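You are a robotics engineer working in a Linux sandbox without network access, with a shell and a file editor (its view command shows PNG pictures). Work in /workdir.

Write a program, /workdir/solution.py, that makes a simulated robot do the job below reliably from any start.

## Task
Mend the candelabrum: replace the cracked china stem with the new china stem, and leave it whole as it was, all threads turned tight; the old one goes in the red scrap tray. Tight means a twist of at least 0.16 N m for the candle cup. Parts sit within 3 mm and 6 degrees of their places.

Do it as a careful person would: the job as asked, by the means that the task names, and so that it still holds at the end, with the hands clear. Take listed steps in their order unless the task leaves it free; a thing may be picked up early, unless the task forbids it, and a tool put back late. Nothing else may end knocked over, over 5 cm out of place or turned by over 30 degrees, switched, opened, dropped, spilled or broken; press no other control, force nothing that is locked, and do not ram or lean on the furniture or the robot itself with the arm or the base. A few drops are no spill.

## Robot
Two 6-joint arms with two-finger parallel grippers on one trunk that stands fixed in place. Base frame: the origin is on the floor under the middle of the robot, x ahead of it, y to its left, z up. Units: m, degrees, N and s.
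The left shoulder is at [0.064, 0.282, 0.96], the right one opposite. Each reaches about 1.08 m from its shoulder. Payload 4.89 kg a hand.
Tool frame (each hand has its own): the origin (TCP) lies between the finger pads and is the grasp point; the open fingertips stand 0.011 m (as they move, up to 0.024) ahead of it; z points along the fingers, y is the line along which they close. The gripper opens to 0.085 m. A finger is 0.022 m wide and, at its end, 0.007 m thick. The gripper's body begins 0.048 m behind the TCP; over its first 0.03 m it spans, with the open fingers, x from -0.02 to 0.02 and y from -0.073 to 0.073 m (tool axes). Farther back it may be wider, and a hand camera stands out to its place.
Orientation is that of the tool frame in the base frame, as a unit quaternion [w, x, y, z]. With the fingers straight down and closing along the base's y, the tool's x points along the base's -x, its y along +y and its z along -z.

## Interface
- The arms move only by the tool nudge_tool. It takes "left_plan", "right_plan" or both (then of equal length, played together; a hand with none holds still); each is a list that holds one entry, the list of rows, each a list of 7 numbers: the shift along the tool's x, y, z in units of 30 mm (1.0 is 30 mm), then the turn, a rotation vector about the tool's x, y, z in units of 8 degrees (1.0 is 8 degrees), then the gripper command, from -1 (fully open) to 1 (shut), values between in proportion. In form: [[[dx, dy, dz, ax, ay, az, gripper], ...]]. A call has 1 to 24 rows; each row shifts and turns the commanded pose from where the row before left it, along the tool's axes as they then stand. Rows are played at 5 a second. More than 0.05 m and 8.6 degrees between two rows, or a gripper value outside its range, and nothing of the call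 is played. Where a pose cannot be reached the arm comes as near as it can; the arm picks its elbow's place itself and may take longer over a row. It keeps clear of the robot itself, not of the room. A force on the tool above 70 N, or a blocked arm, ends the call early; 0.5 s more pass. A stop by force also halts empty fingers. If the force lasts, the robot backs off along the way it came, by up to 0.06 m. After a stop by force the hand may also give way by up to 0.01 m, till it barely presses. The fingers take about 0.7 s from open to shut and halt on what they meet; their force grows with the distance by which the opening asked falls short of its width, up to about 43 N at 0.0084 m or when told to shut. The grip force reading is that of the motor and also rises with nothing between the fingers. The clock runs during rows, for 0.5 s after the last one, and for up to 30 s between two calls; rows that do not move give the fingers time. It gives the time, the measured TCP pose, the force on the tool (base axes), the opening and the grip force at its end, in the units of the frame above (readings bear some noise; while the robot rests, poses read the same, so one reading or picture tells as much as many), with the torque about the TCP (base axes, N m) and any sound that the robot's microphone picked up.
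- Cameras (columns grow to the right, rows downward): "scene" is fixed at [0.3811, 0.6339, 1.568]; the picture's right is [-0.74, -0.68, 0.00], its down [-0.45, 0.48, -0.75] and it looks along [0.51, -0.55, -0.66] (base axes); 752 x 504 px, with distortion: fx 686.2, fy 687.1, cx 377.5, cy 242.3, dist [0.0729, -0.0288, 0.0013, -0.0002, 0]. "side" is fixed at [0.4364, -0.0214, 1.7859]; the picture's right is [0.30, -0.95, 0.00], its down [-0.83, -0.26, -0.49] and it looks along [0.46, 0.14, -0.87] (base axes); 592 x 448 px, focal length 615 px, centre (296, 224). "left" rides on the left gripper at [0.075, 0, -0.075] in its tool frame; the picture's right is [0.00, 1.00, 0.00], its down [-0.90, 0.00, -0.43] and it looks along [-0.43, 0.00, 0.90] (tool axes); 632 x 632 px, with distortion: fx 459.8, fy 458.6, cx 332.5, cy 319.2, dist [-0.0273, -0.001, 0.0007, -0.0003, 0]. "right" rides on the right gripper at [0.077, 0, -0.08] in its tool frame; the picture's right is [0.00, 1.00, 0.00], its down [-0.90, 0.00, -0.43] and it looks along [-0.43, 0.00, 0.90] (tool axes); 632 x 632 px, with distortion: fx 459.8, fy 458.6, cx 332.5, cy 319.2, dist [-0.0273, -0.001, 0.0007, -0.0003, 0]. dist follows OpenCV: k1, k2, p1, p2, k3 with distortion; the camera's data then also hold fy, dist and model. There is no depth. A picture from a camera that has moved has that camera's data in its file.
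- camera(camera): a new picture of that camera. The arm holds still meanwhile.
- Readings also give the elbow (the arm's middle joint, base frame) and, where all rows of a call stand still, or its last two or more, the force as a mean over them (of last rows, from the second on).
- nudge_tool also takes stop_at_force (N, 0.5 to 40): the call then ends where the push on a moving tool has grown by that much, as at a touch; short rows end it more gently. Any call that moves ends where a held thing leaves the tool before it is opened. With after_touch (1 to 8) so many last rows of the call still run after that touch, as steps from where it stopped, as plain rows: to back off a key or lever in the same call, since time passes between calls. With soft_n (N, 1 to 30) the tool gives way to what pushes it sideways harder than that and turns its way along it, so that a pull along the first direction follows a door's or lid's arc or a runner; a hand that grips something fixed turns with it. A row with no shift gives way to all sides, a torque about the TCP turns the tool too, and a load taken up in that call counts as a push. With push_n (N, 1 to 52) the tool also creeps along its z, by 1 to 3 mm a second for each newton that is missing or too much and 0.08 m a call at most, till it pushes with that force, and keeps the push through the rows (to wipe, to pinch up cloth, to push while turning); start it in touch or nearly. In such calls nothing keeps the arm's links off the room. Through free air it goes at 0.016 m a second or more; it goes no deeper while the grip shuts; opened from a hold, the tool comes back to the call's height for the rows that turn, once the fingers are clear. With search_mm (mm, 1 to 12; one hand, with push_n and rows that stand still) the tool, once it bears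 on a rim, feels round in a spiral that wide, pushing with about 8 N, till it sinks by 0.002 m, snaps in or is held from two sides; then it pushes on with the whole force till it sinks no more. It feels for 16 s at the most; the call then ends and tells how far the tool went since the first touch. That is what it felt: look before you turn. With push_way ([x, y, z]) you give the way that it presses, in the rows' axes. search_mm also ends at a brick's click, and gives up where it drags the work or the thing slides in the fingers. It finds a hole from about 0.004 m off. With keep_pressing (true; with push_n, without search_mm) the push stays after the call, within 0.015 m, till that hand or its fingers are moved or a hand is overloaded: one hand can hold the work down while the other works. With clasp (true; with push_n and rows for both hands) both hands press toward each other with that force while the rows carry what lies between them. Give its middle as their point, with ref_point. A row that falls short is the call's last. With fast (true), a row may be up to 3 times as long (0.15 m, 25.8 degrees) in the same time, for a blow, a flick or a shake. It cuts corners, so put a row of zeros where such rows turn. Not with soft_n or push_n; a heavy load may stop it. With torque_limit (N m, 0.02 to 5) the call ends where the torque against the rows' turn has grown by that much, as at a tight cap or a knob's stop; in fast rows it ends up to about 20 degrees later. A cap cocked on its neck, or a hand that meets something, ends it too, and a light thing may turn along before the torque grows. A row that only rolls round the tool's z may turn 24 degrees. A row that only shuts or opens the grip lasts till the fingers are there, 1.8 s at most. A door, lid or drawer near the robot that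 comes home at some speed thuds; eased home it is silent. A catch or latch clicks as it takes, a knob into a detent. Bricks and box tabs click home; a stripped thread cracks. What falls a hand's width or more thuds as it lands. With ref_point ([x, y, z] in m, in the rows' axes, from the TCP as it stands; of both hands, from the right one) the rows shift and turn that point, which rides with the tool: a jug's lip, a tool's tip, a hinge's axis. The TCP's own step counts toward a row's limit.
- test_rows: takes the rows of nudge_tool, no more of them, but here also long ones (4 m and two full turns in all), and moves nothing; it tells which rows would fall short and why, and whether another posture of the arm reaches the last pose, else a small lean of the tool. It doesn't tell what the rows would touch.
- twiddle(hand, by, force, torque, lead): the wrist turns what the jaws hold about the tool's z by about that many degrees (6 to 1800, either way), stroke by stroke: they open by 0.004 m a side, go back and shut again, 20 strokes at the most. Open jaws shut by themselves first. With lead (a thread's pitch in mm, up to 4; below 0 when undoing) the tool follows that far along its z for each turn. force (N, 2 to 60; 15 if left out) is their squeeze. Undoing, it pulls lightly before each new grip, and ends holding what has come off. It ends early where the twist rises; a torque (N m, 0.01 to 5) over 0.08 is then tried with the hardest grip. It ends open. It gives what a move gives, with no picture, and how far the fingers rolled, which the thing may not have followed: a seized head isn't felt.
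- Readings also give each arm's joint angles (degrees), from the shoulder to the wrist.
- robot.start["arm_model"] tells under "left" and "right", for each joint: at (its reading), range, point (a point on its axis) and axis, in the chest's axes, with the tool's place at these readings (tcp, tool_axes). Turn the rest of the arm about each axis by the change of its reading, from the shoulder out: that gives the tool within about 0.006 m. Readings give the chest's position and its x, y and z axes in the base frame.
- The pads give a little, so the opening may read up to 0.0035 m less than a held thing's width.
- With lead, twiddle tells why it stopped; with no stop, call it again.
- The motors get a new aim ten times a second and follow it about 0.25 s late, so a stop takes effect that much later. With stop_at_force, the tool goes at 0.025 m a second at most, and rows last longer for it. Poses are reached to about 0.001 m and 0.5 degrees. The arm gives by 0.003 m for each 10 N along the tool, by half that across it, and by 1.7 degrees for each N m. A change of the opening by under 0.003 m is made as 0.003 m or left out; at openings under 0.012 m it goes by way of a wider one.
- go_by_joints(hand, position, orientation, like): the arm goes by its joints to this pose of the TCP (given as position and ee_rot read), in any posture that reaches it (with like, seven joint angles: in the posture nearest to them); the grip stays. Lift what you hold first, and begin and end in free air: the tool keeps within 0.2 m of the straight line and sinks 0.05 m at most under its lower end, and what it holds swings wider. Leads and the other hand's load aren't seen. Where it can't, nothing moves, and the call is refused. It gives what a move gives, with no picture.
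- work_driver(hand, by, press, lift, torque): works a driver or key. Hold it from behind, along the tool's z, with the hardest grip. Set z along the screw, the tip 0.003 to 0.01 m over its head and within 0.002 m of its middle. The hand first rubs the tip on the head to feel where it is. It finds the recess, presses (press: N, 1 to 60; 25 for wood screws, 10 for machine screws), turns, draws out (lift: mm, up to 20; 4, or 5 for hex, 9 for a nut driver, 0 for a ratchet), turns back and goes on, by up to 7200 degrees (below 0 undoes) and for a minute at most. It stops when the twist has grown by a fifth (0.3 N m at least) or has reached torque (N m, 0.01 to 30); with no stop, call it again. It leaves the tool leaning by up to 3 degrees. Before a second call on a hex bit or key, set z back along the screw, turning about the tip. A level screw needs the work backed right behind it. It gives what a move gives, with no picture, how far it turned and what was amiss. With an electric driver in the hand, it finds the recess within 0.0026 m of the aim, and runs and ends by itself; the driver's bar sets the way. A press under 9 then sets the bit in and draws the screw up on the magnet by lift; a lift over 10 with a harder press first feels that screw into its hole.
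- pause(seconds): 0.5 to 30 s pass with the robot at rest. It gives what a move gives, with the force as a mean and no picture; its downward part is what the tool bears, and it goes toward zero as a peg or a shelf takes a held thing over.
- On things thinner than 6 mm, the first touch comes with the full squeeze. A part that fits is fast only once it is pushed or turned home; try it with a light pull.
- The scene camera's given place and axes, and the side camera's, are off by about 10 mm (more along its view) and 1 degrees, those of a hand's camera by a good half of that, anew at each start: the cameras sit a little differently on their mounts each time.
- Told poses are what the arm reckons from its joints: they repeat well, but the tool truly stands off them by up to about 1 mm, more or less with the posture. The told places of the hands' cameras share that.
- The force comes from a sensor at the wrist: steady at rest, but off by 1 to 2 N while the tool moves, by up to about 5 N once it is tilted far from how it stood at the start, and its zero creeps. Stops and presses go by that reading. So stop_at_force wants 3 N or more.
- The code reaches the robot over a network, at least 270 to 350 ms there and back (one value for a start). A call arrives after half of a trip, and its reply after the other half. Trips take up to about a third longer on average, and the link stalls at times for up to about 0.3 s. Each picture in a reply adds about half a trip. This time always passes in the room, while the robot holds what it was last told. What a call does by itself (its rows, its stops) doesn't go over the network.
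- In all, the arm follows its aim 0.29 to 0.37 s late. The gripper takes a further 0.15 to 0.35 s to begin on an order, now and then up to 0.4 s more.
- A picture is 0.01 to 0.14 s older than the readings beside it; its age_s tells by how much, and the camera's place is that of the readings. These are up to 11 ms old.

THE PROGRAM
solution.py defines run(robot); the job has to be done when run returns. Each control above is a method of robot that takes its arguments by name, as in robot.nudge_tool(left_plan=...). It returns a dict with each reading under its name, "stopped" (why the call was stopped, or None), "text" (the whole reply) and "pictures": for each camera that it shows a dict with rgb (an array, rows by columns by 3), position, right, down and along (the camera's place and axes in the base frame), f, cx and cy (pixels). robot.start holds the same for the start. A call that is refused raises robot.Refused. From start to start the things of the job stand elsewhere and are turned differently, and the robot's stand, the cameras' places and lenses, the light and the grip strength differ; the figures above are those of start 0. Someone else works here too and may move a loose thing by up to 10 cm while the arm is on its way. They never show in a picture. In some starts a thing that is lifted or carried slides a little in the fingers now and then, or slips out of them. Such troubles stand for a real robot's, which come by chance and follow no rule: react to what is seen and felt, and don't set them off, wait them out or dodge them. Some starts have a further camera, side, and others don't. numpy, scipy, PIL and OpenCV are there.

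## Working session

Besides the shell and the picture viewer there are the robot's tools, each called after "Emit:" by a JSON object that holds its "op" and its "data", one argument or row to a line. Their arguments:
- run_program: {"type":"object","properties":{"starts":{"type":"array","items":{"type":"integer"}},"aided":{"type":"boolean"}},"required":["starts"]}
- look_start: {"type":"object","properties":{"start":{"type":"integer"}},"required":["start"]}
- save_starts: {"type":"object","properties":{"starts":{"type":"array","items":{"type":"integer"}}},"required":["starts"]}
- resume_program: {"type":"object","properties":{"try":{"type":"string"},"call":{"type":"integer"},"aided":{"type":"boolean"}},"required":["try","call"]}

Start 0 reads:
time: 0.0
left_position: [0.4757, 0.2969, 1.1655]
left_ee_rot: [0.0, 0.0, 1.0, 0.0]
left_force: [0.0, 0.0, 0.0]
left_torque: [0.0, 0.0, 0.0]
left_width: 0.0851
left_finger_force: 0.0
left_joint angles: [-1.5, -10.6, 0.0, 96.3, 85.6, 90.0, -1.5]
left_elbow: [-0.018, 0.4112, 1.378]
right_position: [0.5562, -0.0681, 1.1035]
right_ee_rot: [0.0, 0.0, 1.0, 0.001]
right_force: [0.0, 0.0, 0.0]
right_torque: [0.0, 0.0, 0.0]
right_width: 0.0851
right_finger_force: 0.1
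right_joint angles: [22.6, 13.9, 0.0, 80.1, 94.0, 89.9, 22.6]
right_elbow: [0.1519, -0.374, 1.373]
chest position: [0.0001, -0.0, 0.9599]
chest axes: [[1.0, 0.0004, 0.0], [-0.0004, 1.0, 0.0], [0.0, 0.0, 1.0]]
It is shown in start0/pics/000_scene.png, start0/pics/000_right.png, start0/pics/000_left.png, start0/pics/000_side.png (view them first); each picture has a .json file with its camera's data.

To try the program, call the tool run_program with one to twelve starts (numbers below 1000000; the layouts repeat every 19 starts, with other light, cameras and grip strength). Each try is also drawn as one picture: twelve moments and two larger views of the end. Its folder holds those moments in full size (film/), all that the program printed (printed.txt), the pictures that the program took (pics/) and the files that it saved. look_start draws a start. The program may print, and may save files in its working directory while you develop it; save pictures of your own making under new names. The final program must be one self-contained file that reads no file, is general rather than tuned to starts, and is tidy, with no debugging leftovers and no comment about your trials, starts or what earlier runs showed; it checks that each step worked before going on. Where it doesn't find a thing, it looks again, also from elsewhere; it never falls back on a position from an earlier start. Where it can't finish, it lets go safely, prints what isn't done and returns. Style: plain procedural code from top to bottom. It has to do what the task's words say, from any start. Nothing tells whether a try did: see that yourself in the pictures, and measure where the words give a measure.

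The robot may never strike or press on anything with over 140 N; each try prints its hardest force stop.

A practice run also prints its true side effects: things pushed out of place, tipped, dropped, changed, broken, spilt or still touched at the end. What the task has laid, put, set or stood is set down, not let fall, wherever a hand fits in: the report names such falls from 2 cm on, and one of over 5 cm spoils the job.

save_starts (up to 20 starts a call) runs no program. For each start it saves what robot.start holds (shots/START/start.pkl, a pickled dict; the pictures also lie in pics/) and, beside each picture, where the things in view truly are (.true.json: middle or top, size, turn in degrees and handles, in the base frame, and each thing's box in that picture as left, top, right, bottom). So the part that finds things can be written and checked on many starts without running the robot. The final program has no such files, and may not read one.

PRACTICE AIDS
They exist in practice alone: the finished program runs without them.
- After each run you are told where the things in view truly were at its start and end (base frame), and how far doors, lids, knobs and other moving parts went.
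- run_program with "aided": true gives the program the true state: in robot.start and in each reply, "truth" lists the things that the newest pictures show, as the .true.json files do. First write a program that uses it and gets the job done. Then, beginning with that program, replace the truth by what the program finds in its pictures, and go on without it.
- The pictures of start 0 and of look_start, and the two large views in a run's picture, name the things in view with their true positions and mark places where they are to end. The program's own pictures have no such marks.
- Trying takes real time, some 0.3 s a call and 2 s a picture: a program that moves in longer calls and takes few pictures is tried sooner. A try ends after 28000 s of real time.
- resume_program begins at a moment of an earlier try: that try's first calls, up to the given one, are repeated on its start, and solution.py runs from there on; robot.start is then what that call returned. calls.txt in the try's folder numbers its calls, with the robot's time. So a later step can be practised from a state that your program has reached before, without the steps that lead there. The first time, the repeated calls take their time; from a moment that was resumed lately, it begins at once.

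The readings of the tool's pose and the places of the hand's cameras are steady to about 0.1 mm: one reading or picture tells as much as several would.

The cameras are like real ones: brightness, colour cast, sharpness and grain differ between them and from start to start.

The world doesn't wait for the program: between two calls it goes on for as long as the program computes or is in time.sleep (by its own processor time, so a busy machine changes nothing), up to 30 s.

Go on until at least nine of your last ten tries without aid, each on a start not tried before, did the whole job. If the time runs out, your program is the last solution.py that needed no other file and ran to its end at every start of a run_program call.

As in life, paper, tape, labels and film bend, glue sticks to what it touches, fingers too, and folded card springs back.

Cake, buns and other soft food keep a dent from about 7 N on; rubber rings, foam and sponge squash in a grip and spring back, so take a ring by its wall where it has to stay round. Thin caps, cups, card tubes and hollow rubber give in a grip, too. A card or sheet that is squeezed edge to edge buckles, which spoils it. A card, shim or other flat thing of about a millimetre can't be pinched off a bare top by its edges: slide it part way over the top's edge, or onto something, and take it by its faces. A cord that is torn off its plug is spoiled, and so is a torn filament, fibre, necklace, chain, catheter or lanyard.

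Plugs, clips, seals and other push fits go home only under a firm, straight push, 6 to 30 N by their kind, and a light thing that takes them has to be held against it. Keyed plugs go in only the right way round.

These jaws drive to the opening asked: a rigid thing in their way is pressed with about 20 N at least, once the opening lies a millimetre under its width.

```bash
cd /workdir; ls -laR . | head -50; cat start0/pics/*.json; python3 -V; nproc; free -g
```

```text
.:
total 16
drwxr-xr-x  4 agent agent 4096 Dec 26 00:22 .
drwxr-xr-x 22 root  root  4096 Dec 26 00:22 ..
drwxr-xr-x  2 agent agent 4096 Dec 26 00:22 pics
drwxr-xr-x  3 agent agent 4096 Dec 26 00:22 start0

./pics:
total 8
drwxr-xr-x 2 agent agent 4096 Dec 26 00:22 .
drwxr-xr-x 4 agent agent 4096 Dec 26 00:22 ..

./start0:
total 12
drwxr-xr-x 3 agent agent 4096 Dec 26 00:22 .
drwxr-xr-x 4 agent agent 4096 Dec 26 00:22 ..
drwxr-xr-x 2 agent agent 4096 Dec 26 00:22 pics

./start0/pics:
total 1944
drwxr-xr-x 2 agent agent   4096 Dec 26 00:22 .
drwxr-xr-x 3 agent agent   4096 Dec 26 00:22 ..
-rw-r--r-- 1 agent agent    274 Jan  1  1970 000_left.json
-rw-r--r-- 1 agent agent 493747 Jan  1  1970 000_left.png
-rw-r--r-- 1 agent agent    275 Jan  1  1970 000_right.json
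-rw-r--r-- 1 agent agent 512064 Jan  1  1970 000_right.png
-rw-r--r-- 1 agent agent    277 Jan  1  1970 000_scene.json
-rw-r--r-- 1 agent agent 537144 Jan  1  1970 000_scene.png
-rw-r--r-- 1 agent agent    197 Jan  1  1970 000_side.json
-rw-r--r-- 1 agent agent 413585 Jan  1  1970 000_side.png
{"position": [0.4013, 0.2964, 1.2404], "right": [-0.0017, 1.0, 0.0003], "down": [0.9028, 0.0014, 0.4301], "along": [0.4301, 0.0011, -0.9028], "f": 459.8, "cx": 332.5, "cy": 319.2, "fy": 458.6, "dist": [-0.0273, -0.001, 0.0007, -0.0003, 0], "model": "radial", "age_s": 0.051}{"position": [0.4806, -0.0677, 1.1841], "right": [-0.0007, 1.0, 0.0015], "down": [0.9026, 0.0001, 0.4304], "along": [0.4304, 0.0017, -0.9026], "f": 459.8, "cx": 332.5, "cy": 319.2, "fy": 458.6, "dist": [-0.0273, -0.001, 0.0007, -0.0003, 0], "model": "radial", "age_s": 0.048}{"position": [0.3811, 0.6339, 1.568], "right": [-0.7353, -0.6778, 0.0], "down": [-0.4463, 0.4841, -0.7527], "along": [0.5101, -0.5534, -0.6584], "f": 686.2, "cx": 377.5, "cy": 242.3, "fy": 687.1, "dist": [0.0729, -0.0288, 0.0013, -0.0002, 0], "model": "radial", "age_s": 0.035}{"position": [0.4364, -0.0214, 1.7859], "right": [0.2976, -0.9547, 0.0], "down": [-0.8342, -0.26, -0.4864], "along": [0.4643, 0.1447, -0.8738], "f": 615.4, "cx": 296.0, "cy": 224.0, "age_s": 0.035}Python 3.13.15
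2
               total        used        free      shared  buff/cache   available
Mem:               3           0           3           0           0           3
Swap:              0           0           0
```

View /workdir/start0/pics/000_scene.png

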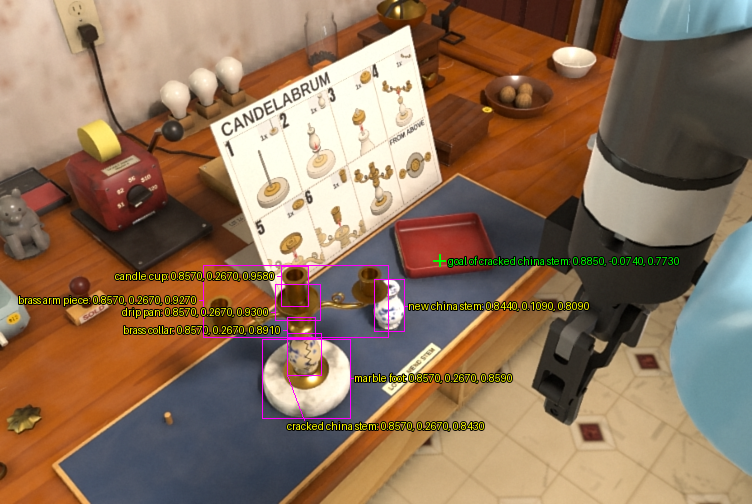

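View /workdir/start0/pics/000_right.png

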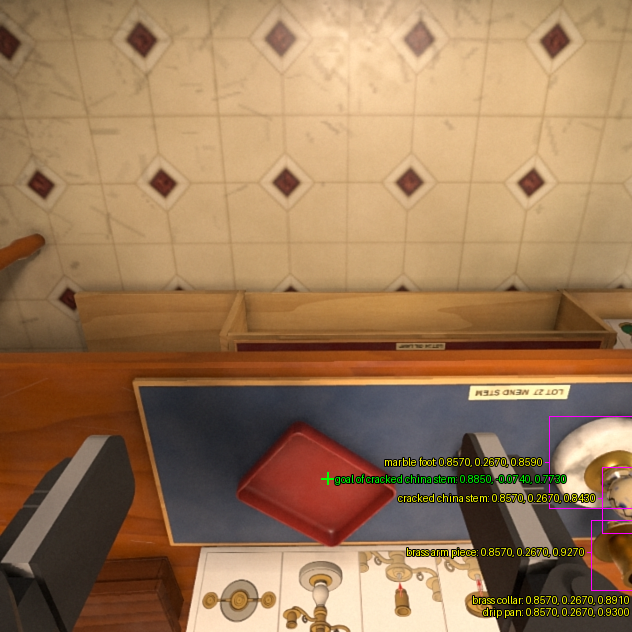

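View /workdir/start0/pics/000_left.png

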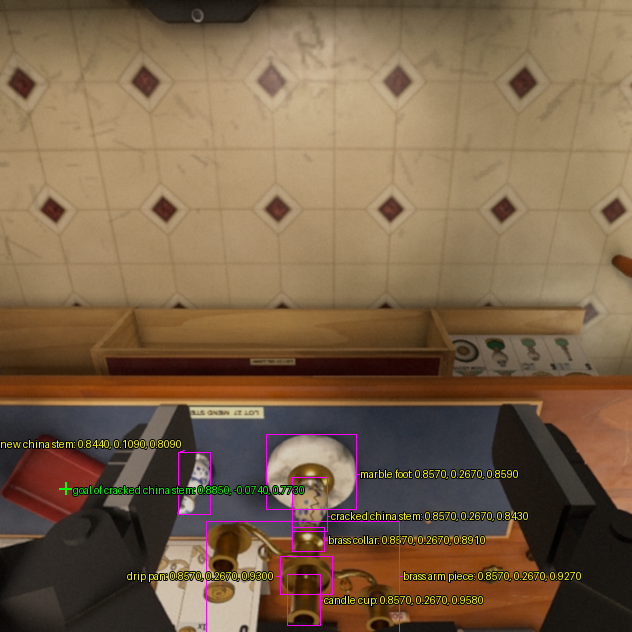

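View /workdir/start0/pics/000_side.png

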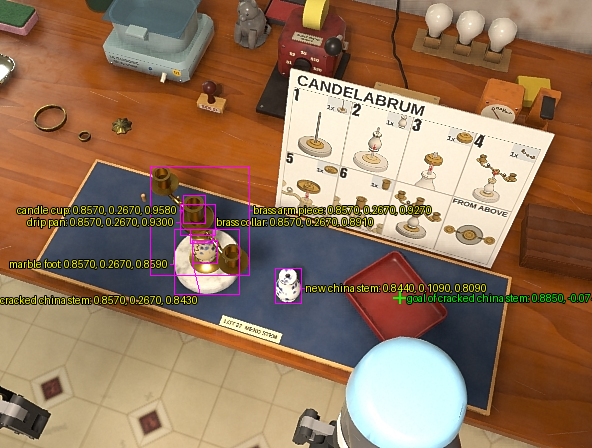

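Emit:
{"op": "save_starts", "data": {
  "starts": [0,1,2,3,4,5,6,7,8,9,10,11,12,13,14,15,16,17,18]
}}

```text
shots/0: start.pkl, pics/000_scene.true.json, pics/000_right.true.json, pics/000_left.true.json, pics/000_side.true.json
shots/1: start.pkl, pics/000_scene.true.json, pics/000_right.true.json, pics/000_left.true.json, pics/000_side.true.json
shots/2: start.pkl, pics/000_scene.true.json, pics/000_right.true.json, pics/000_left.true.json, pics/000_side.true.json
shots/3: start.pkl, pics/000_scene.true.json, pics/000_right.true.json, pics/000_left.true.json, pics/000_side.true.json
shots/4: start.pkl, pics/000_scene.true.json, pics/000_right.true.json, pics/000_left.true.json, pics/000_side.true.json
shots/5: start.pkl, pics/000_scene.true.json, pics/000_right.true.json, pics/000_left.true.json, pics/000_side.true.json
shots/6: start.pkl, pics/000_scene.true.json, pics/000_right.true.json, pics/000_left.true.json, pics/000_side.true.json
shots/7: start.pkl, pics/000_scene.true.json, pics/000_right.true.json, pics/000_left.true.json, pics/000_side.true.json
shots/8: start.pkl, pics/000_scene.true.json, pics/000_right.true.json, pics/000_left.true.json, pics/000_side.true.json
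shots/9: start.pkl, pics/000_scene.true.json, pics/000_right.true.json, pics/000_left.true.json, pics/000_side.true.json
shots/10: start.pkl, pics/000_scene.true.json, pics/000_right.true.json, pics/000_left.true.json, pics/000_side.true.json
shots/11: start.pkl, pics/000_scene.true.json, pics/000_right.true.json, pics/000_left.true.json, pics/000_side.true.json
shots/12: start.pkl, pics/000_scene.true.json, pics/000_right.true.json, pics/000_left.true.json, pics/000_side.true.json
shots/13: start.pkl, pics/000_scene.true.json, pics/000_right.true.json, pics/000_left.true.json, pics/000_side.true.json
shots/14: start.pkl, pics/000_scene.true.json, pics/000_right.true.json, pics/000_left.true.json, pics/000_side.true.json
shots/15: start.pkl, pics/000_scene.true.json, pics/000_right.true.json, pics/000_left.true.json, pics/000_side.true.json
shots/16: start.pkl, pics/000_scene.true.json, pics/000_right.true.json, pics/000_left.true.json, pics/000_side.true.json
shots/17: start.pkl, pics/000_scene.true.json, pics/000_right.true.json, pics/000_left.true.json, pics/000_side.true.json
shots/18: start.pkl, pics/000_scene.true.json, pics/000_right.true.json, pics/000_left.true.json, pics/000_side.true.json
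```

```bash
cd /workdir; ls -R shots/0; cat shots/0/pics/000_scene.true.json; echo; python3 -c "
import pickle
d=pickle.load(open('shots/0/start.pkl','rb'))
for k,v in d.items():
    if k=='pictures':
        for c,p in v.items(): print(c,{a:(b if a!='rgb' else b.shape) for a,b in p.items()})
    else: print(k,':',v)
"; pip list 2>/dev/null
```

```text
shots/0:
pics
start.pkl

shots/0/pics:
000_left.json
000_left.png
000_left.true.json
000_right.json
000_right.png
000_right.true.json
000_scene.json
000_scene.png
000_scene.true.json
000_side.json
000_side.png
000_side.true.json
{"time_s": 0.0, "things": [{"name": "marble foot", "centre": [0.857, 0.267, 0.859], "size": [0.122, 0.122, 0.18], "yaw": -122.0, "tilt": 0, "foot_top_z": [0.769, 0.949], "box": [262, 339, 350, 418]}, {"name": "new china stem", "centre": [0.844, 0.109, 0.809], "size": [0.043, 0.043, 0.08], "yaw": -76.0, "tilt": 0, "foot_top_z": [0.769, 0.849], "box": [374, 279, 404, 331]}, {"name": "brass collar", "centre": [0.857, 0.267, 0.891], "size": [0.036, 0.036, 0.016], "yaw": -122.0, "tilt": 0, "foot_top_z": [0.883, 0.899], "box": [287, 317, 315, 338]}, {"name": "brass arm piece", "centre": [0.857, 0.267, 0.927], "size": [0.236, 0.048, 0.058], "yaw": -122.0, "tilt": 0, "foot_top_z": [0.898, 0.956], "box": [203, 265, 388, 337]}, {"name": "drip pan", "centre": [0.857, 0.267, 0.93], "size": [0.055, 0.052, 0.014], "yaw": -122.0, "tilt": 0, "foot_top_z": [0.923, 0.937], "box": [275, 284, 320, 320]}, {"name": "candle cup", "centre": [0.857, 0.267, 0.958], "size": [0.032, 0.032, 0.043], "yaw": -122.0, "tilt": 0, "foot_top_z": [0.937, 0.98], "box": [281, 266, 308, 306]}, {"name": "cracked china stem", "centre": [0.857, 0.267, 0.843], "size": [0.043, 0.043, 0.08], "yaw": -122.0, "tilt": 0, "foot_top_z": [0.803, 0.883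], "box": [287, 333, 321, 375]}, {"name": "red scrap tray", "top": [0.885, -0.074, 0.773], "size": [0.112, 0.136], "yaw": 142.0}]}
stopped : None
text : time: 0.0
left_position: [0.4757, 0.2969, 1.1655]
left_ee_rot: [0.0, 0.0, 1.0, 0.0]
left_force: [0.0, 0.0, 0.0]
left_torque: [0.0, 0.0, 0.0]
left_width: 0.0851
left_finger_force: 0.0
left_joint angles: [-1.5, -10.6, 0.0, 96.3, 85.6, 90.0, -1.5]
left_elbow: [-0.018, 0.4112, 1.378]
right_position: [0.5562, -0.0681, 1.1035]
right_ee_rot: [0.0, 0.0, 1.0, 0.001]
right_force: [0.0, 0.0, 0.0]
right_torque: [0.0, 0.0, 0.0]
right_width: 0.0851
right_finger_force: 0.1
right_joint angles: [22.6, 13.9, 0.0, 80.1, 94.0, 89.9, 22.6]
right_elbow: [0.1519, -0.374, 1.373]
chest position: [0.0001, -0.0, 0.9599]
chest axes: [[1.0, 0.0004, 0.0], [-0.0004, 1.0, 0.0], [0.0, 0.0, 1.0]]
time : 0.0
left_position : [0.4757, 0.2969, 1.1655]
left_ee_rot : [0.0, 0.0, 1.0, 0.0]
left_force : [0.0, 0.0, 0.0]
left_torque : [0.0, 0.0, 0.0]
left_width : 0.0851
left_finger_force : 0.0
left_joint angles : [-1.5, -10.6, 0.0, 96.3, 85.6, 90.0, -1.5]
left_elbow : [-0.018, 0.4112, 1.378]
right_position : [0.5562, -0.0681, 1.1035]
right_ee_rot : [0.0, 0.0, 1.0, 0.001]
right_force : [0.0, 0.0, 0.0]
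right_torque : [0.0, 0.0, 0.0]
right_width : 0.0851
right_finger_force : 0.1
right_joint angles : [22.6, 13.9, 0.0, 80.1, 94.0, 89.9, 22.6]
right_elbow : [0.1519, -0.374, 1.373]
chest position : [0.0001, -0.0, 0.9599]
chest axes : [[1.0, 0.0004, 0.0], [-0.0004, 1.0, 0.0], [0.0, 0.0, 1.0]]
scene {'position': array([0.3811, 0.6339, 1.568 ]), 'right': array([-0.7353, -0.6778,  0.    ]), 'down': array([-0.4463,  0.4841, -0.7527]), 'along': array([ 0.5101, -0.5534, -0.6584]), 'f': 686.2, 'cx': 377.5, 'cy': 242.3, 'fy': 687.1, 'dist': array([ 0.0729, -0.0288,  0.0013, -0.0002,  0.    ]), 'model': 'radial', 'age_s': 0.035, 'rgb': (504, 752, 3)}
right {'position': array([ 0.4806, -0.0677,  1.1841]), 'right': array([-7.0e-04,  1.0e+00,  1.5e-03]), 'down': array([9.026e-01, 1.000e-04, 4.304e-01]), 'along': array([ 0.4304,  0.0017, -0.9026]), 'f': 459.8, 'cx': 332.5, 'cy': 319.2, 'fy': 458.6, 'dist': array([-0.0273, -0.001 ,  0.0007, -0.0003,  0.    ]), 'model': 'radial', 'age_s': 0.048, 'rgb': (632, 632, 3)}
left {'position': array([0.4013, 0.2964, 1.2404]), 'right': array([-1.7e-03,  1.0e+00,  3.0e-04]), 'down': array([0.9028, 0.0014, 0.4301]), 'along': array([ 0.4301,  0.0011, -0.9028]), 'f': 459.8, 'cx': 332.5, 'cy': 319.2, 'fy': 458.6, 'dist': array([-0.0273, -0.001 ,  0.0007, -0.0003,  0.    ]), 'model': 'radial', 'age_s': 0.051, 'rgb': (632, 632, 3)}
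side {'position': array([ 0.4364, -0.0214,  1.7859]), 'right': array([ 0.2976, -0.9547,  0.    ]), 'down': array([-0.8342, -0.26  , -0.4864]), 'along': array([ 0.4643,  0.1447, -0.8738]), 'f': 615.4, 'cx': 296.0, 'cy': 224.0, 'age_s': 0.035, 'rgb': (448, 592, 3)}
arm_model : {'left': {'at': [-1.48, -10.64, 0.0, 96.28, 85.63, 90.0, -1.45], 'range': [[-170.0, 170.0], [-95.0, 112.0], [0.0, 0.0], [2.0, 164.0], [-66.0, 273.0], [-170.0, 170.0], [-175.0, 175.0]], 'point': [[0.06, 0.42, 0.0], [0.0636, 0.282, 0.0], [0.0636, 0.282, 0.0], [-0.0183, 0.411, 0.4177], [0.3724, 0.4211, 0.4475], [0.3757, 0.2941, 0.4475], [0.4757, 0.2967, 0.3475]], 'axis': [[0.0, 0.0, -1.0], [-0.0258, 0.9997, 0.0], [0.0, 0.0, 0.0], [-0.0258, 0.9997, 0.0], [0.0258, -0.9997, 0.0], [0.9997, 0.0258, -0.0001], [0.0001, 0.0001, 1.0]], 'slides': [False, False, False, False, False, False, False], 'tcp': [0.4757, 0.2967, 0.2055], 'tool_axes': [[-1.0, -0.0004, 0.0001], [-0.0004, 1.0, -0.0001], [-0.0001, -0.0001, -1.0]]}, 'right': {'at': [22.58, 13.87, 0.0, 80.1, 94.02, 89.94, 22.6], 'range': [[-170.0, 170.0], [-95.0, 112.0], [0.0, 0.0], [2.0, 164.0], [-66.0, 273.0], [-170.0, 170.0], [-175.0, 175.0]], 'point': [[0.06, -0.42, 0.0], [0.007, -0.2926, 0.0], [0.007, -0.2926, 0.0], [0.1514, -0.3744, 0.4126], [0.5125, -0.2243, 0.3855], [0.4637, -0.107, 0.3855], [0.5561, -0.0685, 0.2855]], 'axis': [[0.0, 0.0, 1.0], [-0.384, 0.9234, 0.0], [0.0, 0.0, 0.0], [-0.384, 0.9234, 0.0], [0.384, -0.9234, 0.0], [-0.9234, -0.384, -0.0009], [0.0005, 0.0013, -1.0]], 'slides': [False, False, False, False, False, False, False], 'tcp': [0.5562, -0.0683, 0.1435], 'tool_axes': [[-1.0, 0.0004, -0.0005], [0.0004, 1.0, 0.0013], [0.0005, 0.0013, -1.0]]}}
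```

```bash
cd /workdir; cat > summ.py <<'E'
import json,glob,pickle,sys
import numpy as np
for s in sorted(int(x.split('/')[1]) for x in glob.glob('shots/*')):
    d=pickle.load(open(f'shots/{s}/start.pkl','rb'))
    th={}
    for f in glob.glob(f'shots/{s}/pics/*.true.json'):
        for t in json.load(open(f))['things']:
            th[t['name']]=t
    print('== start',s,list(d['pictures']),d['left_position'],d['right_position'],d['chest position'])
    for n,t in sorted(th.items()):
        print('   ',n,t.get('centre',t.get('top')),t['size'],t['yaw'],t.get('foot_top_z'))
E
python3 summ.py; python3 -c "import cv2,scipy,numpy,PIL;print(cv2.__version__,scipy.__version__,numpy.__version__,PIL.__version__)"; python3 -c "import matplotlib" ; python3 -c "import torch"; python3 -c "import sklearn"; which gcc g++
```

```text
== start 0 ['scene', 'right', 'left', 'side'] [0.4757, 0.2969, 1.1655] [0.5562, -0.0681, 1.1035] [0.0001, -0.0, 0.9599]
    brass arm piece [0.857, 0.267, 0.927] [0.236, 0.048, 0.058] -122.0 [0.898, 0.956]
    brass collar [0.857, 0.267, 0.891] [0.036, 0.036, 0.016] -122.0 [0.883, 0.899]
    candle cup [0.857, 0.267, 0.958] [0.032, 0.032, 0.043] -122.0 [0.937, 0.98]
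    cracked china stem [0.857, 0.267, 0.843] [0.043, 0.043, 0.08] -122.0 [0.803, 0.883]
    drip pan [0.857, 0.267, 0.93] [0.055, 0.052, 0.014] -122.0 [0.923, 0.937]
    marble foot [0.857, 0.267, 0.859] [0.122, 0.122, 0.18] -122.0 [0.769, 0.949]
    new china stem [0.844, 0.109, 0.809] [0.043, 0.043, 0.08] -76.0 [0.769, 0.849]
    red scrap tray [0.885, -0.074, 0.773] [0.112, 0.136] 142.0 None
== start 1 ['scene', 'right', 'left', 'side'] [0.5874, 0.4951, 1.132] [0.4697, -0.0654, 1.1781] [0.0, -0.0003, 0.96]
    brass arm piece [0.741, 0.326, 0.927] [0.236, 0.048, 0.058] -122.0 [0.898, 0.956]
    brass collar [0.741, 0.326, 0.891] [0.036, 0.036, 0.016] -122.0 [0.883, 0.899]
    candle cup [0.741, 0.326, 0.958] [0.032, 0.032, 0.043] -122.0 [0.937, 0.98]
    cracked china stem [0.741, 0.326, 0.843] [0.043, 0.043, 0.08] -122.0 [0.803, 0.883]
    drip pan [0.741, 0.326, 0.93] [0.055, 0.052, 0.014] -122.0 [0.923, 0.937]
    marble foot [0.741, 0.326, 0.859] [0.122, 0.122, 0.18] -122.0 [0.769, 0.949]
    new china stem [0.787, 0.13, 0.809] [0.043, 0.043, 0.08] -102.0 [0.769, 0.849]
    red scrap tray [0.789, -0.045, 0.773] [0.112, 0.136] -90.0 None
== start 2 ['scene', 'right', 'left', 'side'] [0.5595, 0.4221, 1.1078] [0.5428, -0.1415, 1.1465] [-0.0002, 0.0, 0.9601]
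    brass arm piece [0.762, 0.204, 0.927] [0.236, 0.048, 0.058] -94.0 [0.898, 0.956]
    brass collar [0.762, 0.204, 0.891] [0.036, 0.036, 0.016] -94.0 [0.883, 0.899]
    candle cup [0.762, 0.204, 0.958] [0.032, 0.032, 0.043] -94.0 [0.937, 0.98]
    cracked china stem [0.762, 0.204, 0.843] [0.043, 0.043, 0.08] -94.0 [0.803, 0.883]
    drip pan [0.762, 0.204, 0.93] [0.055, 0.052, 0.014] -94.0 [0.923, 0.937]
    marble foot [0.762, 0.204, 0.859] [0.122, 0.122, 0.18] -94.0 [0.769, 0.949]
    new china stem [0.712, -0.111, 0.809] [0.043, 0.043, 0.08] -105.0 [0.769, 0.849]
    red scrap tray [0.788, -0.217, 0.773] [0.112, 0.136] -90.0 None
== start 3 ['scene', 'right', 'left', 'side'] [0.6499, 0.3853, 1.1189] [0.4691, -0.0704, 1.1409] [0.0001, 0.0002, 0.9601]
    blue felt board [0.725, 0.2, 0.773] [0.84, 0.26, 0.027] -90.0 [0.76, 0.787]
    brass arm piece [0.71, 0.176, 0.927] [0.236, 0.048, 0.058] -65.0 [0.898, 0.956]
    brass collar [0.71, 0.176, 0.891] [0.036, 0.036, 0.016] -65.0 [0.883, 0.899]
    candle cup [0.71, 0.176, 0.958] [0.032, 0.032, 0.043] -65.0 [0.937, 0.98]
    cracked china stem [0.71, 0.176, 0.843] [0.043, 0.043, 0.08] -65.0 [0.803, 0.883]
    drip pan [0.71, 0.176, 0.93] [0.055, 0.052, 0.014] -65.0 [0.923, 0.937]
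    marble foot [0.71, 0.176, 0.859] [0.122, 0.122, 0.18] -65.0 [0.769, 0.949]
    new china stem [0.673, -0.019, 0.809] [0.043, 0.043, 0.08] 70.0 [0.769, 0.849]
    red scrap tray [0.75, -0.135, 0.773] [0.112, 0.136] -90.0 None
== start 4 ['scene', 'right', 'left', 'side'] [0.6086, 0.4603, 1.1306] [0.5493, -0.1104, 1.0979] [0.0, 0.0, 0.96]
    brass arm piece [0.789, 0.24, 0.927] [0.236, 0.048, 0.058] -46.0 [0.898, 0.956]
    brass collar [0.789, 0.24, 0.891] [0.036, 0.036, 0.016] -46.0 [0.883, 0.899]
    candle cup [0.789, 0.24, 0.958] [0.032, 0.032, 0.043] -46.0 [0.937, 0.98]
    cracked china stem [0.789, 0.24, 0.843] [0.043, 0.043, 0.08] -46.0 [0.803, 0.883]
    drip pan [0.789, 0.24, 0.93] [0.055, 0.052, 0.014] -46.0 [0.923, 0.937]
    marble foot [0.789, 0.24, 0.859] [0.122, 0.122, 0.18] -46.0 [0.769, 0.949]
    new china stem [0.905, 0.103, 0.809] [0.043, 0.043, 0.08] 149.0 [0.769, 0.849]
    red scrap tray [0.85, -0.135, 0.782] [0.125, 0.15, 0.026] -90.0 [0.769, 0.795]
== start 5 ['scene', 'right', 'left', 'side'] [0.5753, 0.2403, 1.1019] [0.5159, -0.2199, 1.091] [-0.0001, -0.0, 0.9599]
    blue felt board [0.725, 0.1, 0.773] [0.84, 0.26, 0.027] -90.0 [0.76, 0.787]
    brass arm piece [0.672, 0.121, 0.927] [0.236, 0.048, 0.058] -75.0 [0.898, 0.956]
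    brass collar [0.672, 0.121, 0.891] [0.036, 0.036, 0.016] -75.0 [0.883, 0.899]
    candle cup [0.672, 0.121, 0.958] [0.032, 0.032, 0.043] -75.0 [0.937, 0.98]
    cracked china stem [0.672, 0.121, 0.843] [0.043, 0.043, 0.08] -75.0 [0.803, 0.883]
    drip pan [0.672, 0.121, 0.93] [0.055, 0.052, 0.014] -75.0 [0.923, 0.937]
    marble foot [0.672, 0.121, 0.859] [0.122, 0.122, 0.18] -75.0 [0.769, 0.949]
    new china stem [0.802, -0.027, 0.809] [0.043, 0.043, 0.08] -172.0 [0.769, 0.849]
    red scrap tray [0.75, -0.235, 0.782] [0.125, 0.15, 0.026] -90.0 [0.769, 0.795]
== start 6 ['scene', 'right', 'left', 'side'] [0.6251, 0.2413, 1.1061] [0.526, -0.1943, 1.1984] [0.0001, -0.0001, 0.9599]
    blue felt board [0.821, 0.097, 0.773] [0.84, 0.26, 0.027] -90.0 [0.76, 0.787]
    brass arm piece [0.803, 0.069, 0.927] [0.236, 0.048, 0.058] -47.0 [0.898, 0.956]
    brass collar [0.803, 0.069, 0.891] [0.036, 0.036, 0.016] -47.0 [0.883, 0.899]
    candle cup [0.803, 0.069, 0.958] [0.032, 0.032, 0.043] -47.0 [0.937, 0.98]
    cracked china stem [0.803, 0.069, 0.843] [0.043, 0.043, 0.08] -47.0 [0.803, 0.883]
    drip pan [0.803, 0.069, 0.93] [0.055, 0.052, 0.014] -47.0 [0.923, 0.937]
    marble foot [0.803, 0.069, 0.859] [0.122, 0.122, 0.18] -47.0 [0.769, 0.949]
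    new china stem [0.874, 0.204, 0.809] [0.043, 0.043, 0.08] 47.0 [0.769, 0.849]
    red scrap tray [0.845, -0.238, 0.773] [0.112, 0.136] -90.0 None
== start 7 ['scene', 'right', 'left', 'side'] [0.6188, 0.4323, 1.1198] [0.4717, -0.0499, 1.1404] [-0.0, 0.0002, 0.9602]
    brass arm piece [0.798, 0.254, 0.927] [0.236, 0.048, 0.058] -130.0 [0.898, 0.956]
    brass collar [0.798, 0.254, 0.891] [0.036, 0.036, 0.016] -130.0 [0.883, 0.899]
    candle cup [0.798, 0.254, 0.958] [0.032, 0.032, 0.043] -130.0 [0.937, 0.98]
    cracked china stem [0.798, 0.254, 0.843] [0.043, 0.043, 0.08] -130.0 [0.803, 0.883]
    drip pan [0.798, 0.254, 0.93] [0.055, 0.052, 0.014] -130.0 [0.923, 0.937]
    marble foot [0.798, 0.254, 0.859] [0.122, 0.122, 0.18] -130.0 [0.769, 0.949]
    new china stem [0.754, -0.002, 0.809] [0.043, 0.043, 0.08] -96.0 [0.769, 0.849]
    red scrap tray [0.847, -0.109, 0.773] [0.112, 0.136] -89.0 None
== start 8 ['scene', 'right', 'left', 'side'] [0.5937, 0.3672, 1.1072] [0.5443, -0.1333, 1.123] [0.0, 0.0, 0.96]
    brass arm piece [0.814, 0.259, 0.927] [0.236, 0.048, 0.058] -128.0 [0.898, 0.956]
    brass collar [0.814, 0.259, 0.891] [0.036, 0.036, 0.016] -128.0 [0.883, 0.899]
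    candle cup [0.814, 0.259, 0.958] [0.032, 0.032, 0.043] -128.0 [0.937, 0.98]
    cracked china stem [0.814, 0.259, 0.843] [0.043, 0.043, 0.08] -128.0 [0.803, 0.883]
    drip pan [0.814, 0.259, 0.93] [0.055, 0.052, 0.014] -128.0 [0.923, 0.937]
    marble foot [0.814, 0.259, 0.859] [0.122, 0.122, 0.18] -128.0 [0.769, 0.949]
    new china stem [0.747, 0.056, 0.809] [0.043, 0.043, 0.08] -30.0 [0.769, 0.849]
    red scrap tray [0.886, -0.141, 0.773] [0.112, 0.136] -91.0 None
== start 9 ['scene', 'right', 'left', 'side'] [0.4513, 0.4312, 1.0998] [0.4637, -0.0955, 1.1945] [0.0001, -0.0001, 0.9602]
    brass arm piece [0.698, 0.261, 0.927] [0.236, 0.048, 0.058] -80.0 [0.898, 0.956]
    brass collar [0.698, 0.261, 0.891] [0.036, 0.036, 0.016] -80.0 [0.883, 0.899]
    candle cup [0.698, 0.261, 0.958] [0.032, 0.032, 0.043] -80.0 [0.937, 0.98]
    cracked china stem [0.698, 0.261, 0.843] [0.043, 0.043, 0.08] -80.0 [0.803, 0.883]
    drip pan [0.698, 0.261, 0.93] [0.055, 0.052, 0.014] -80.0 [0.923, 0.937]
    marble foot [0.698, 0.261, 0.859] [0.122, 0.122, 0.18] -80.0 [0.769, 0.949]
    new china stem [0.612, 0.012, 0.809] [0.043, 0.043, 0.08] -11.0 [0.769, 0.849]
    red scrap tray [0.75, -0.085, 0.773] [0.112, 0.136] -90.0 None
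== start 10 ['scene', 'right', 'left', 'side'] [0.5825, 0.5263, 1.1489] [0.5441, -0.1356, 1.1208] [0.0, 0.0, 0.9599]
    brass arm piece [0.873, 0.296, 0.927] [0.236, 0.048, 0.058] -131.0 [0.898, 0.956]
    brass collar [0.873, 0.296, 0.891] [0.036, 0.036, 0.016] -131.0 [0.883, 0.899]
    candle cup [0.873, 0.296, 0.958] [0.032, 0.032, 0.043] -131.0 [0.937, 0.98]
    cracked china stem [0.873, 0.296, 0.843] [0.043, 0.043, 0.08] -131.0 [0.803, 0.883]
    drip pan [0.873, 0.296, 0.93] [0.055, 0.052, 0.014] -131.0 [0.923, 0.937]
    marble foot [0.873, 0.296, 0.859] [0.122, 0.122, 0.18] -131.0 [0.769, 0.949]
    new china stem [0.909, 0.096, 0.809] [0.043, 0.043, 0.08] -108.0 [0.769, 0.849]
    red scrap tray [0.9, -0.135, 0.773] [0.112, 0.136] -90.0 None
== start 11 ['scene', 'right', 'left', 'side'] [0.5619, 0.4426, 1.1142] [0.3879, -0.0167, 1.1904] [0.0, -0.0001, 0.9598]
    blue felt board [0.721, 0.236, 0.773] [0.84, 0.26, 0.027] -90.0 [0.76, 0.787]
    brass arm piece [0.712, 0.262, 0.927] [0.236, 0.048, 0.058] -138.0 [0.898, 0.956]
    brass collar [0.712, 0.262, 0.891] [0.036, 0.036, 0.016] -138.0 [0.883, 0.899]
    candle cup [0.712, 0.262, 0.958] [0.032, 0.032, 0.043] -138.0 [0.937, 0.98]
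    cracked china stem [0.712, 0.262, 0.843] [0.043, 0.043, 0.08] -138.0 [0.803, 0.883]
    drip pan [0.712, 0.262, 0.93] [0.055, 0.052, 0.014] -138.0 [0.923, 0.937]
    marble foot [0.712, 0.262, 0.859] [0.122, 0.122, 0.18] -138.0 [0.769, 0.949]
    new china stem [0.698, 0.074, 0.809] [0.043, 0.043, 0.08] -77.0 [0.769, 0.849]
    red scrap tray [0.747, -0.099, 0.773] [0.112, 0.136] -90.0 None
== start 12 ['scene', 'right', 'left', 'side'] [0.4857, 0.2803, 1.1885] [0.5364, -0.1633, 1.1612] [-0.0, -0.0002, 0.9601]
    brass arm piece [0.877, 0.117, 0.927] [0.236, 0.048, 0.058] -101.0 [0.898, 0.956]
    brass collar [0.877, 0.117, 0.891] [0.036, 0.036, 0.016] -101.0 [0.883, 0.899]
    candle cup [0.877, 0.117, 0.958] [0.032, 0.032, 0.043] -101.0 [0.937, 0.98]
    cracked china stem [0.877, 0.117, 0.843] [0.043, 0.043, 0.08] -101.0 [0.803, 0.883]
    drip pan [0.877, 0.117, 0.93] [0.055, 0.052, 0.014] -101.0 [0.923, 0.937]
    marble foot [0.877, 0.117, 0.859] [0.122, 0.122, 0.18] -101.0 [0.769, 0.949]
    new china stem [0.763, 0.114, 0.809] [0.043, 0.043, 0.08] -52.0 [0.769, 0.849]
    red scrap tray [0.831, -0.108, 0.773] [0.112, 0.136] 62.0 None
== start 13 ['scene', 'right', 'left', 'side'] [0.4287, 0.4159, 1.176] [0.4743, -0.0051, 1.1306] [0.0, -0.0001, 0.96]
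    brass arm piece [0.716, 0.314, 0.927] [0.236, 0.048, 0.058] -96.0 [0.898, 0.956]
    brass collar [0.716, 0.314, 0.891] [0.036, 0.036, 0.016] -96.0 [0.883, 0.899]
    candle cup [0.716, 0.314, 0.958] [0.032, 0.032, 0.043] -96.0 [0.937, 0.98]
    cracked china stem [0.716, 0.314, 0.843] [0.043, 0.043, 0.08] -96.0 [0.803, 0.883]
    drip pan [0.716, 0.314, 0.93] [0.055, 0.052, 0.014] -96.0 [0.923, 0.937]
    marble foot [0.716, 0.314, 0.859] [0.122, 0.122, 0.18] -96.0 [0.769, 0.949]
    new china stem [0.654, 0.117, 0.809] [0.043, 0.043, 0.08] -72.0 [0.769, 0.849]
    red scrap tray [0.75, -0.085, 0.773] [0.112, 0.136] -90.0 None
== start 14 ['scene', 'right', 'left', 'side'] [0.6329, 0.3382, 1.0945] [0.5252, -0.196, 1.1948] [-0.0001, -0.0001, 0.96]
    blue felt board [0.86, 0.144, 0.773] [0.84, 0.26, 0.027] -90.0 [0.76, 0.787]
    brass arm piece [0.822, 0.121, 0.927] [0.236, 0.048, 0.058] -71.0 [0.898, 0.956]
    brass collar [0.822, 0.121, 0.891] [0.036, 0.036, 0.016] -71.0 [0.883, 0.899]
    candle cup [0.822, 0.121, 0.958] [0.032, 0.032, 0.043] -71.0 [0.937, 0.98]
    cracked china stem [0.822, 0.121, 0.843] [0.043, 0.043, 0.08] -71.0 [0.803, 0.883]
    drip pan [0.822, 0.121, 0.93] [0.055, 0.052, 0.014] -71.0 [0.923, 0.937]
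    marble foot [0.822, 0.121, 0.859] [0.122, 0.122, 0.18] -71.0 [0.769, 0.949]
    new china stem [0.894, -0.055, 0.809] [0.043, 0.043, 0.08] 1.0 [0.769, 0.849]
    red scrap tray [0.886, -0.191, 0.773] [0.112, 0.136] -90.0 None
== start 15 ['scene', 'right', 'left', 'side'] [0.5216, 0.3678, 1.1136] [0.4676, -0.0833, 1.1706] [0.0001, -0.0001, 0.9599]
    brass arm piece [0.821, 0.26, 0.927] [0.236, 0.048, 0.058] -92.0 [0.898, 0.956]
    brass collar [0.821, 0.26, 0.891] [0.036, 0.036, 0.016] -92.0 [0.883, 0.899]
    candle cup [0.821, 0.26, 0.958] [0.032, 0.032, 0.043] -92.0 [0.937, 0.98]
    cracked china stem [0.821, 0.26, 0.843] [0.043, 0.043, 0.08] -92.0 [0.803, 0.883]
    drip pan [0.821, 0.26, 0.93] [0.055, 0.052, 0.014] -92.0 [0.923, 0.937]
    marble foot [0.821, 0.26, 0.859] [0.122, 0.122, 0.18] -92.0 [0.769, 0.949]
    new china stem [0.791, 0.081, 0.809] [0.043, 0.043, 0.08] 108.0 [0.769, 0.849]
    red scrap tray [0.85, -0.135, 0.773] [0.112, 0.136] -90.0 None
== start 16 ['scene', 'right', 'left', 'side'] [0.5326, 0.332, 1.1899] [0.5824, -0.1514, 1.1295] [0.0002, 0.0, 0.9599]
    brass arm piece [0.751, 0.208, 0.927] [0.236, 0.048, 0.058] -39.0 [0.898, 0.956]
    brass collar [0.751, 0.208, 0.891] [0.036, 0.036, 0.016] -39.0 [0.883, 0.899]
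    candle cup [0.751, 0.208, 0.958] [0.032, 0.032, 0.043] -39.0 [0.937, 0.98]
    cracked china stem [0.751, 0.208, 0.843] [0.043, 0.043, 0.08] -39.0 [0.803, 0.883]
    drip pan [0.751, 0.208, 0.93] [0.055, 0.052, 0.014] -39.0 [0.923, 0.937]
    marble foot [0.751, 0.208, 0.859] [0.122, 0.122, 0.18] -39.0 [0.769, 0.949]
    new china stem [0.787, -0.002, 0.809] [0.043, 0.043, 0.08] 92.0 [0.769, 0.849]
    red scrap tray [0.714, -0.158, 0.782] [0.125, 0.15, 0.026] -17.0 [0.769, 0.795]
== start 17 ['scene', 'right', 'left', 'side'] [0.4417, 0.3447, 1.1779] [0.4679, -0.0773, 1.142] [-0.0003, 0.0001, 0.9602]
    brass arm piece [0.738, 0.315, 0.927] [0.236, 0.048, 0.058] -92.0 [0.898, 0.956]
    brass collar [0.738, 0.315, 0.891] [0.036, 0.036, 0.016] -92.0 [0.883, 0.899]
    candle cup [0.738, 0.315, 0.958] [0.032, 0.032, 0.043] -92.0 [0.937, 0.98]
    cracked china stem [0.738, 0.315, 0.843] [0.043, 0.043, 0.08] -92.0 [0.803, 0.883]
    drip pan [0.738, 0.315, 0.93] [0.055, 0.052, 0.014] -92.0 [0.923, 0.937]
    marble foot [0.738, 0.315, 0.859] [0.122, 0.122, 0.18] -92.0 [0.769, 0.949]
    new china stem [0.863, 0.247, 0.809] [0.043, 0.043, 0.08] 110.0 [0.769, 0.849]
    red scrap tray [0.789, -0.109, 0.773] [0.112, 0.136] -90.0 None
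== start 18 ['scene', 'right', 'left', 'side'] [0.5659, 0.3283, 1.1178] [0.5449, -0.1316, 1.1361] [-0.0, 0.0001, 0.96]
    brass arm piece [0.856, 0.254, 0.927] [0.236, 0.048, 0.058] -113.0 [0.898, 0.956]
    brass collar [0.856, 0.254, 0.891] [0.036, 0.036, 0.016] -113.0 [0.883, 0.899]
    candle cup [0.856, 0.254, 0.958] [0.032, 0.032, 0.043] -113.0 [0.937, 0.98]
    cracked china stem [0.856, 0.254, 0.843] [0.043, 0.043, 0.08] -113.0 [0.803, 0.883]
    drip pan [0.856, 0.254, 0.93] [0.055, 0.052, 0.014] -113.0 [0.923, 0.937]
    marble foot [0.856, 0.254, 0.859] [0.122, 0.122, 0.18] -113.0 [0.769, 0.949]
    new china stem [0.838, 0.064, 0.809] [0.043, 0.043, 0.08] -37.0 [0.769, 0.849]
    red scrap tray [0.849, -0.171, 0.773] [0.112, 0.136] -89.0 None
4.12.0 1.16.1 2.3.5 12.3.0Traceback (most recent call last):
  File "<string>", line 1, in <module>
    import matplotlib
ModuleNotFoundError: No module named 'matplotlib'
Traceback (most recent call last):
  File "<string>", line 1, in <module>
    import torch
ModuleNotFoundError: No module named 'torch'
Traceback (most recent call last):
  File "<string>", line 1, in <module>
    import sklearn
ModuleNotFoundError: No module named 'sklearn'
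which: no gcc in (/usr/local/sbin:/usr/local/bin:/usr/sbin:/usr/bin:/sbin:/bin)
which: no g++ in (/usr/local/sbin:/usr/local/bin:/usr/sbin:/usr/bin:/sbin:/bin)
```

```bash
cd /workdir; cat > mont.py <<'E'
import sys,cv2,numpy as np
def mont(files,out,cols,scale=1.0,labels=None):
    ims=[cv2.imread(f) if isinstance(f,str) else f for f in files]
    ims=[cv2.resize(i,None,fx=scale,fy=scale,interpolation=cv2.INTER_AREA if scale<1 else cv2.INTER_CUBIC) for i in ims]
    h=max(i.shape[0] for i in ims);w=max(i.shape[1] for i in ims)
    rows=(len(ims)+cols-1)//cols
    M=np.zeros((rows*h,cols*w,3),np.uint8)
    for k,i in enumerate(ims):
        r,c=divmod(k,cols);M[r*h:r*h+i.shape[0],c*w:c*w+i.shape[1]]=i
        if labels: cv2.putText(M,str(labels[k]),(c*w+4,r*h+16),0,0.5,(0,255,0),1)
    cv2.imwrite(out,M)
if __name__=='__main__':
    mont(sys.argv[4:],sys.argv[1],int(sys.argv[2]),float(sys.argv[3]),[f[-22:] for f in sys.argv[4:]])
E
mkdir -p v; python3 mont.py v/a.png 3 0.8 shots/{0,1,2,3,4,5,6,7,8}/pics/000_scene.png;python3 mont.py v/b.png 3 0.8 shots/{9,10,11,12,13,14,15,16,17}/pics/000_scene.png
```

```text
(no output)
```

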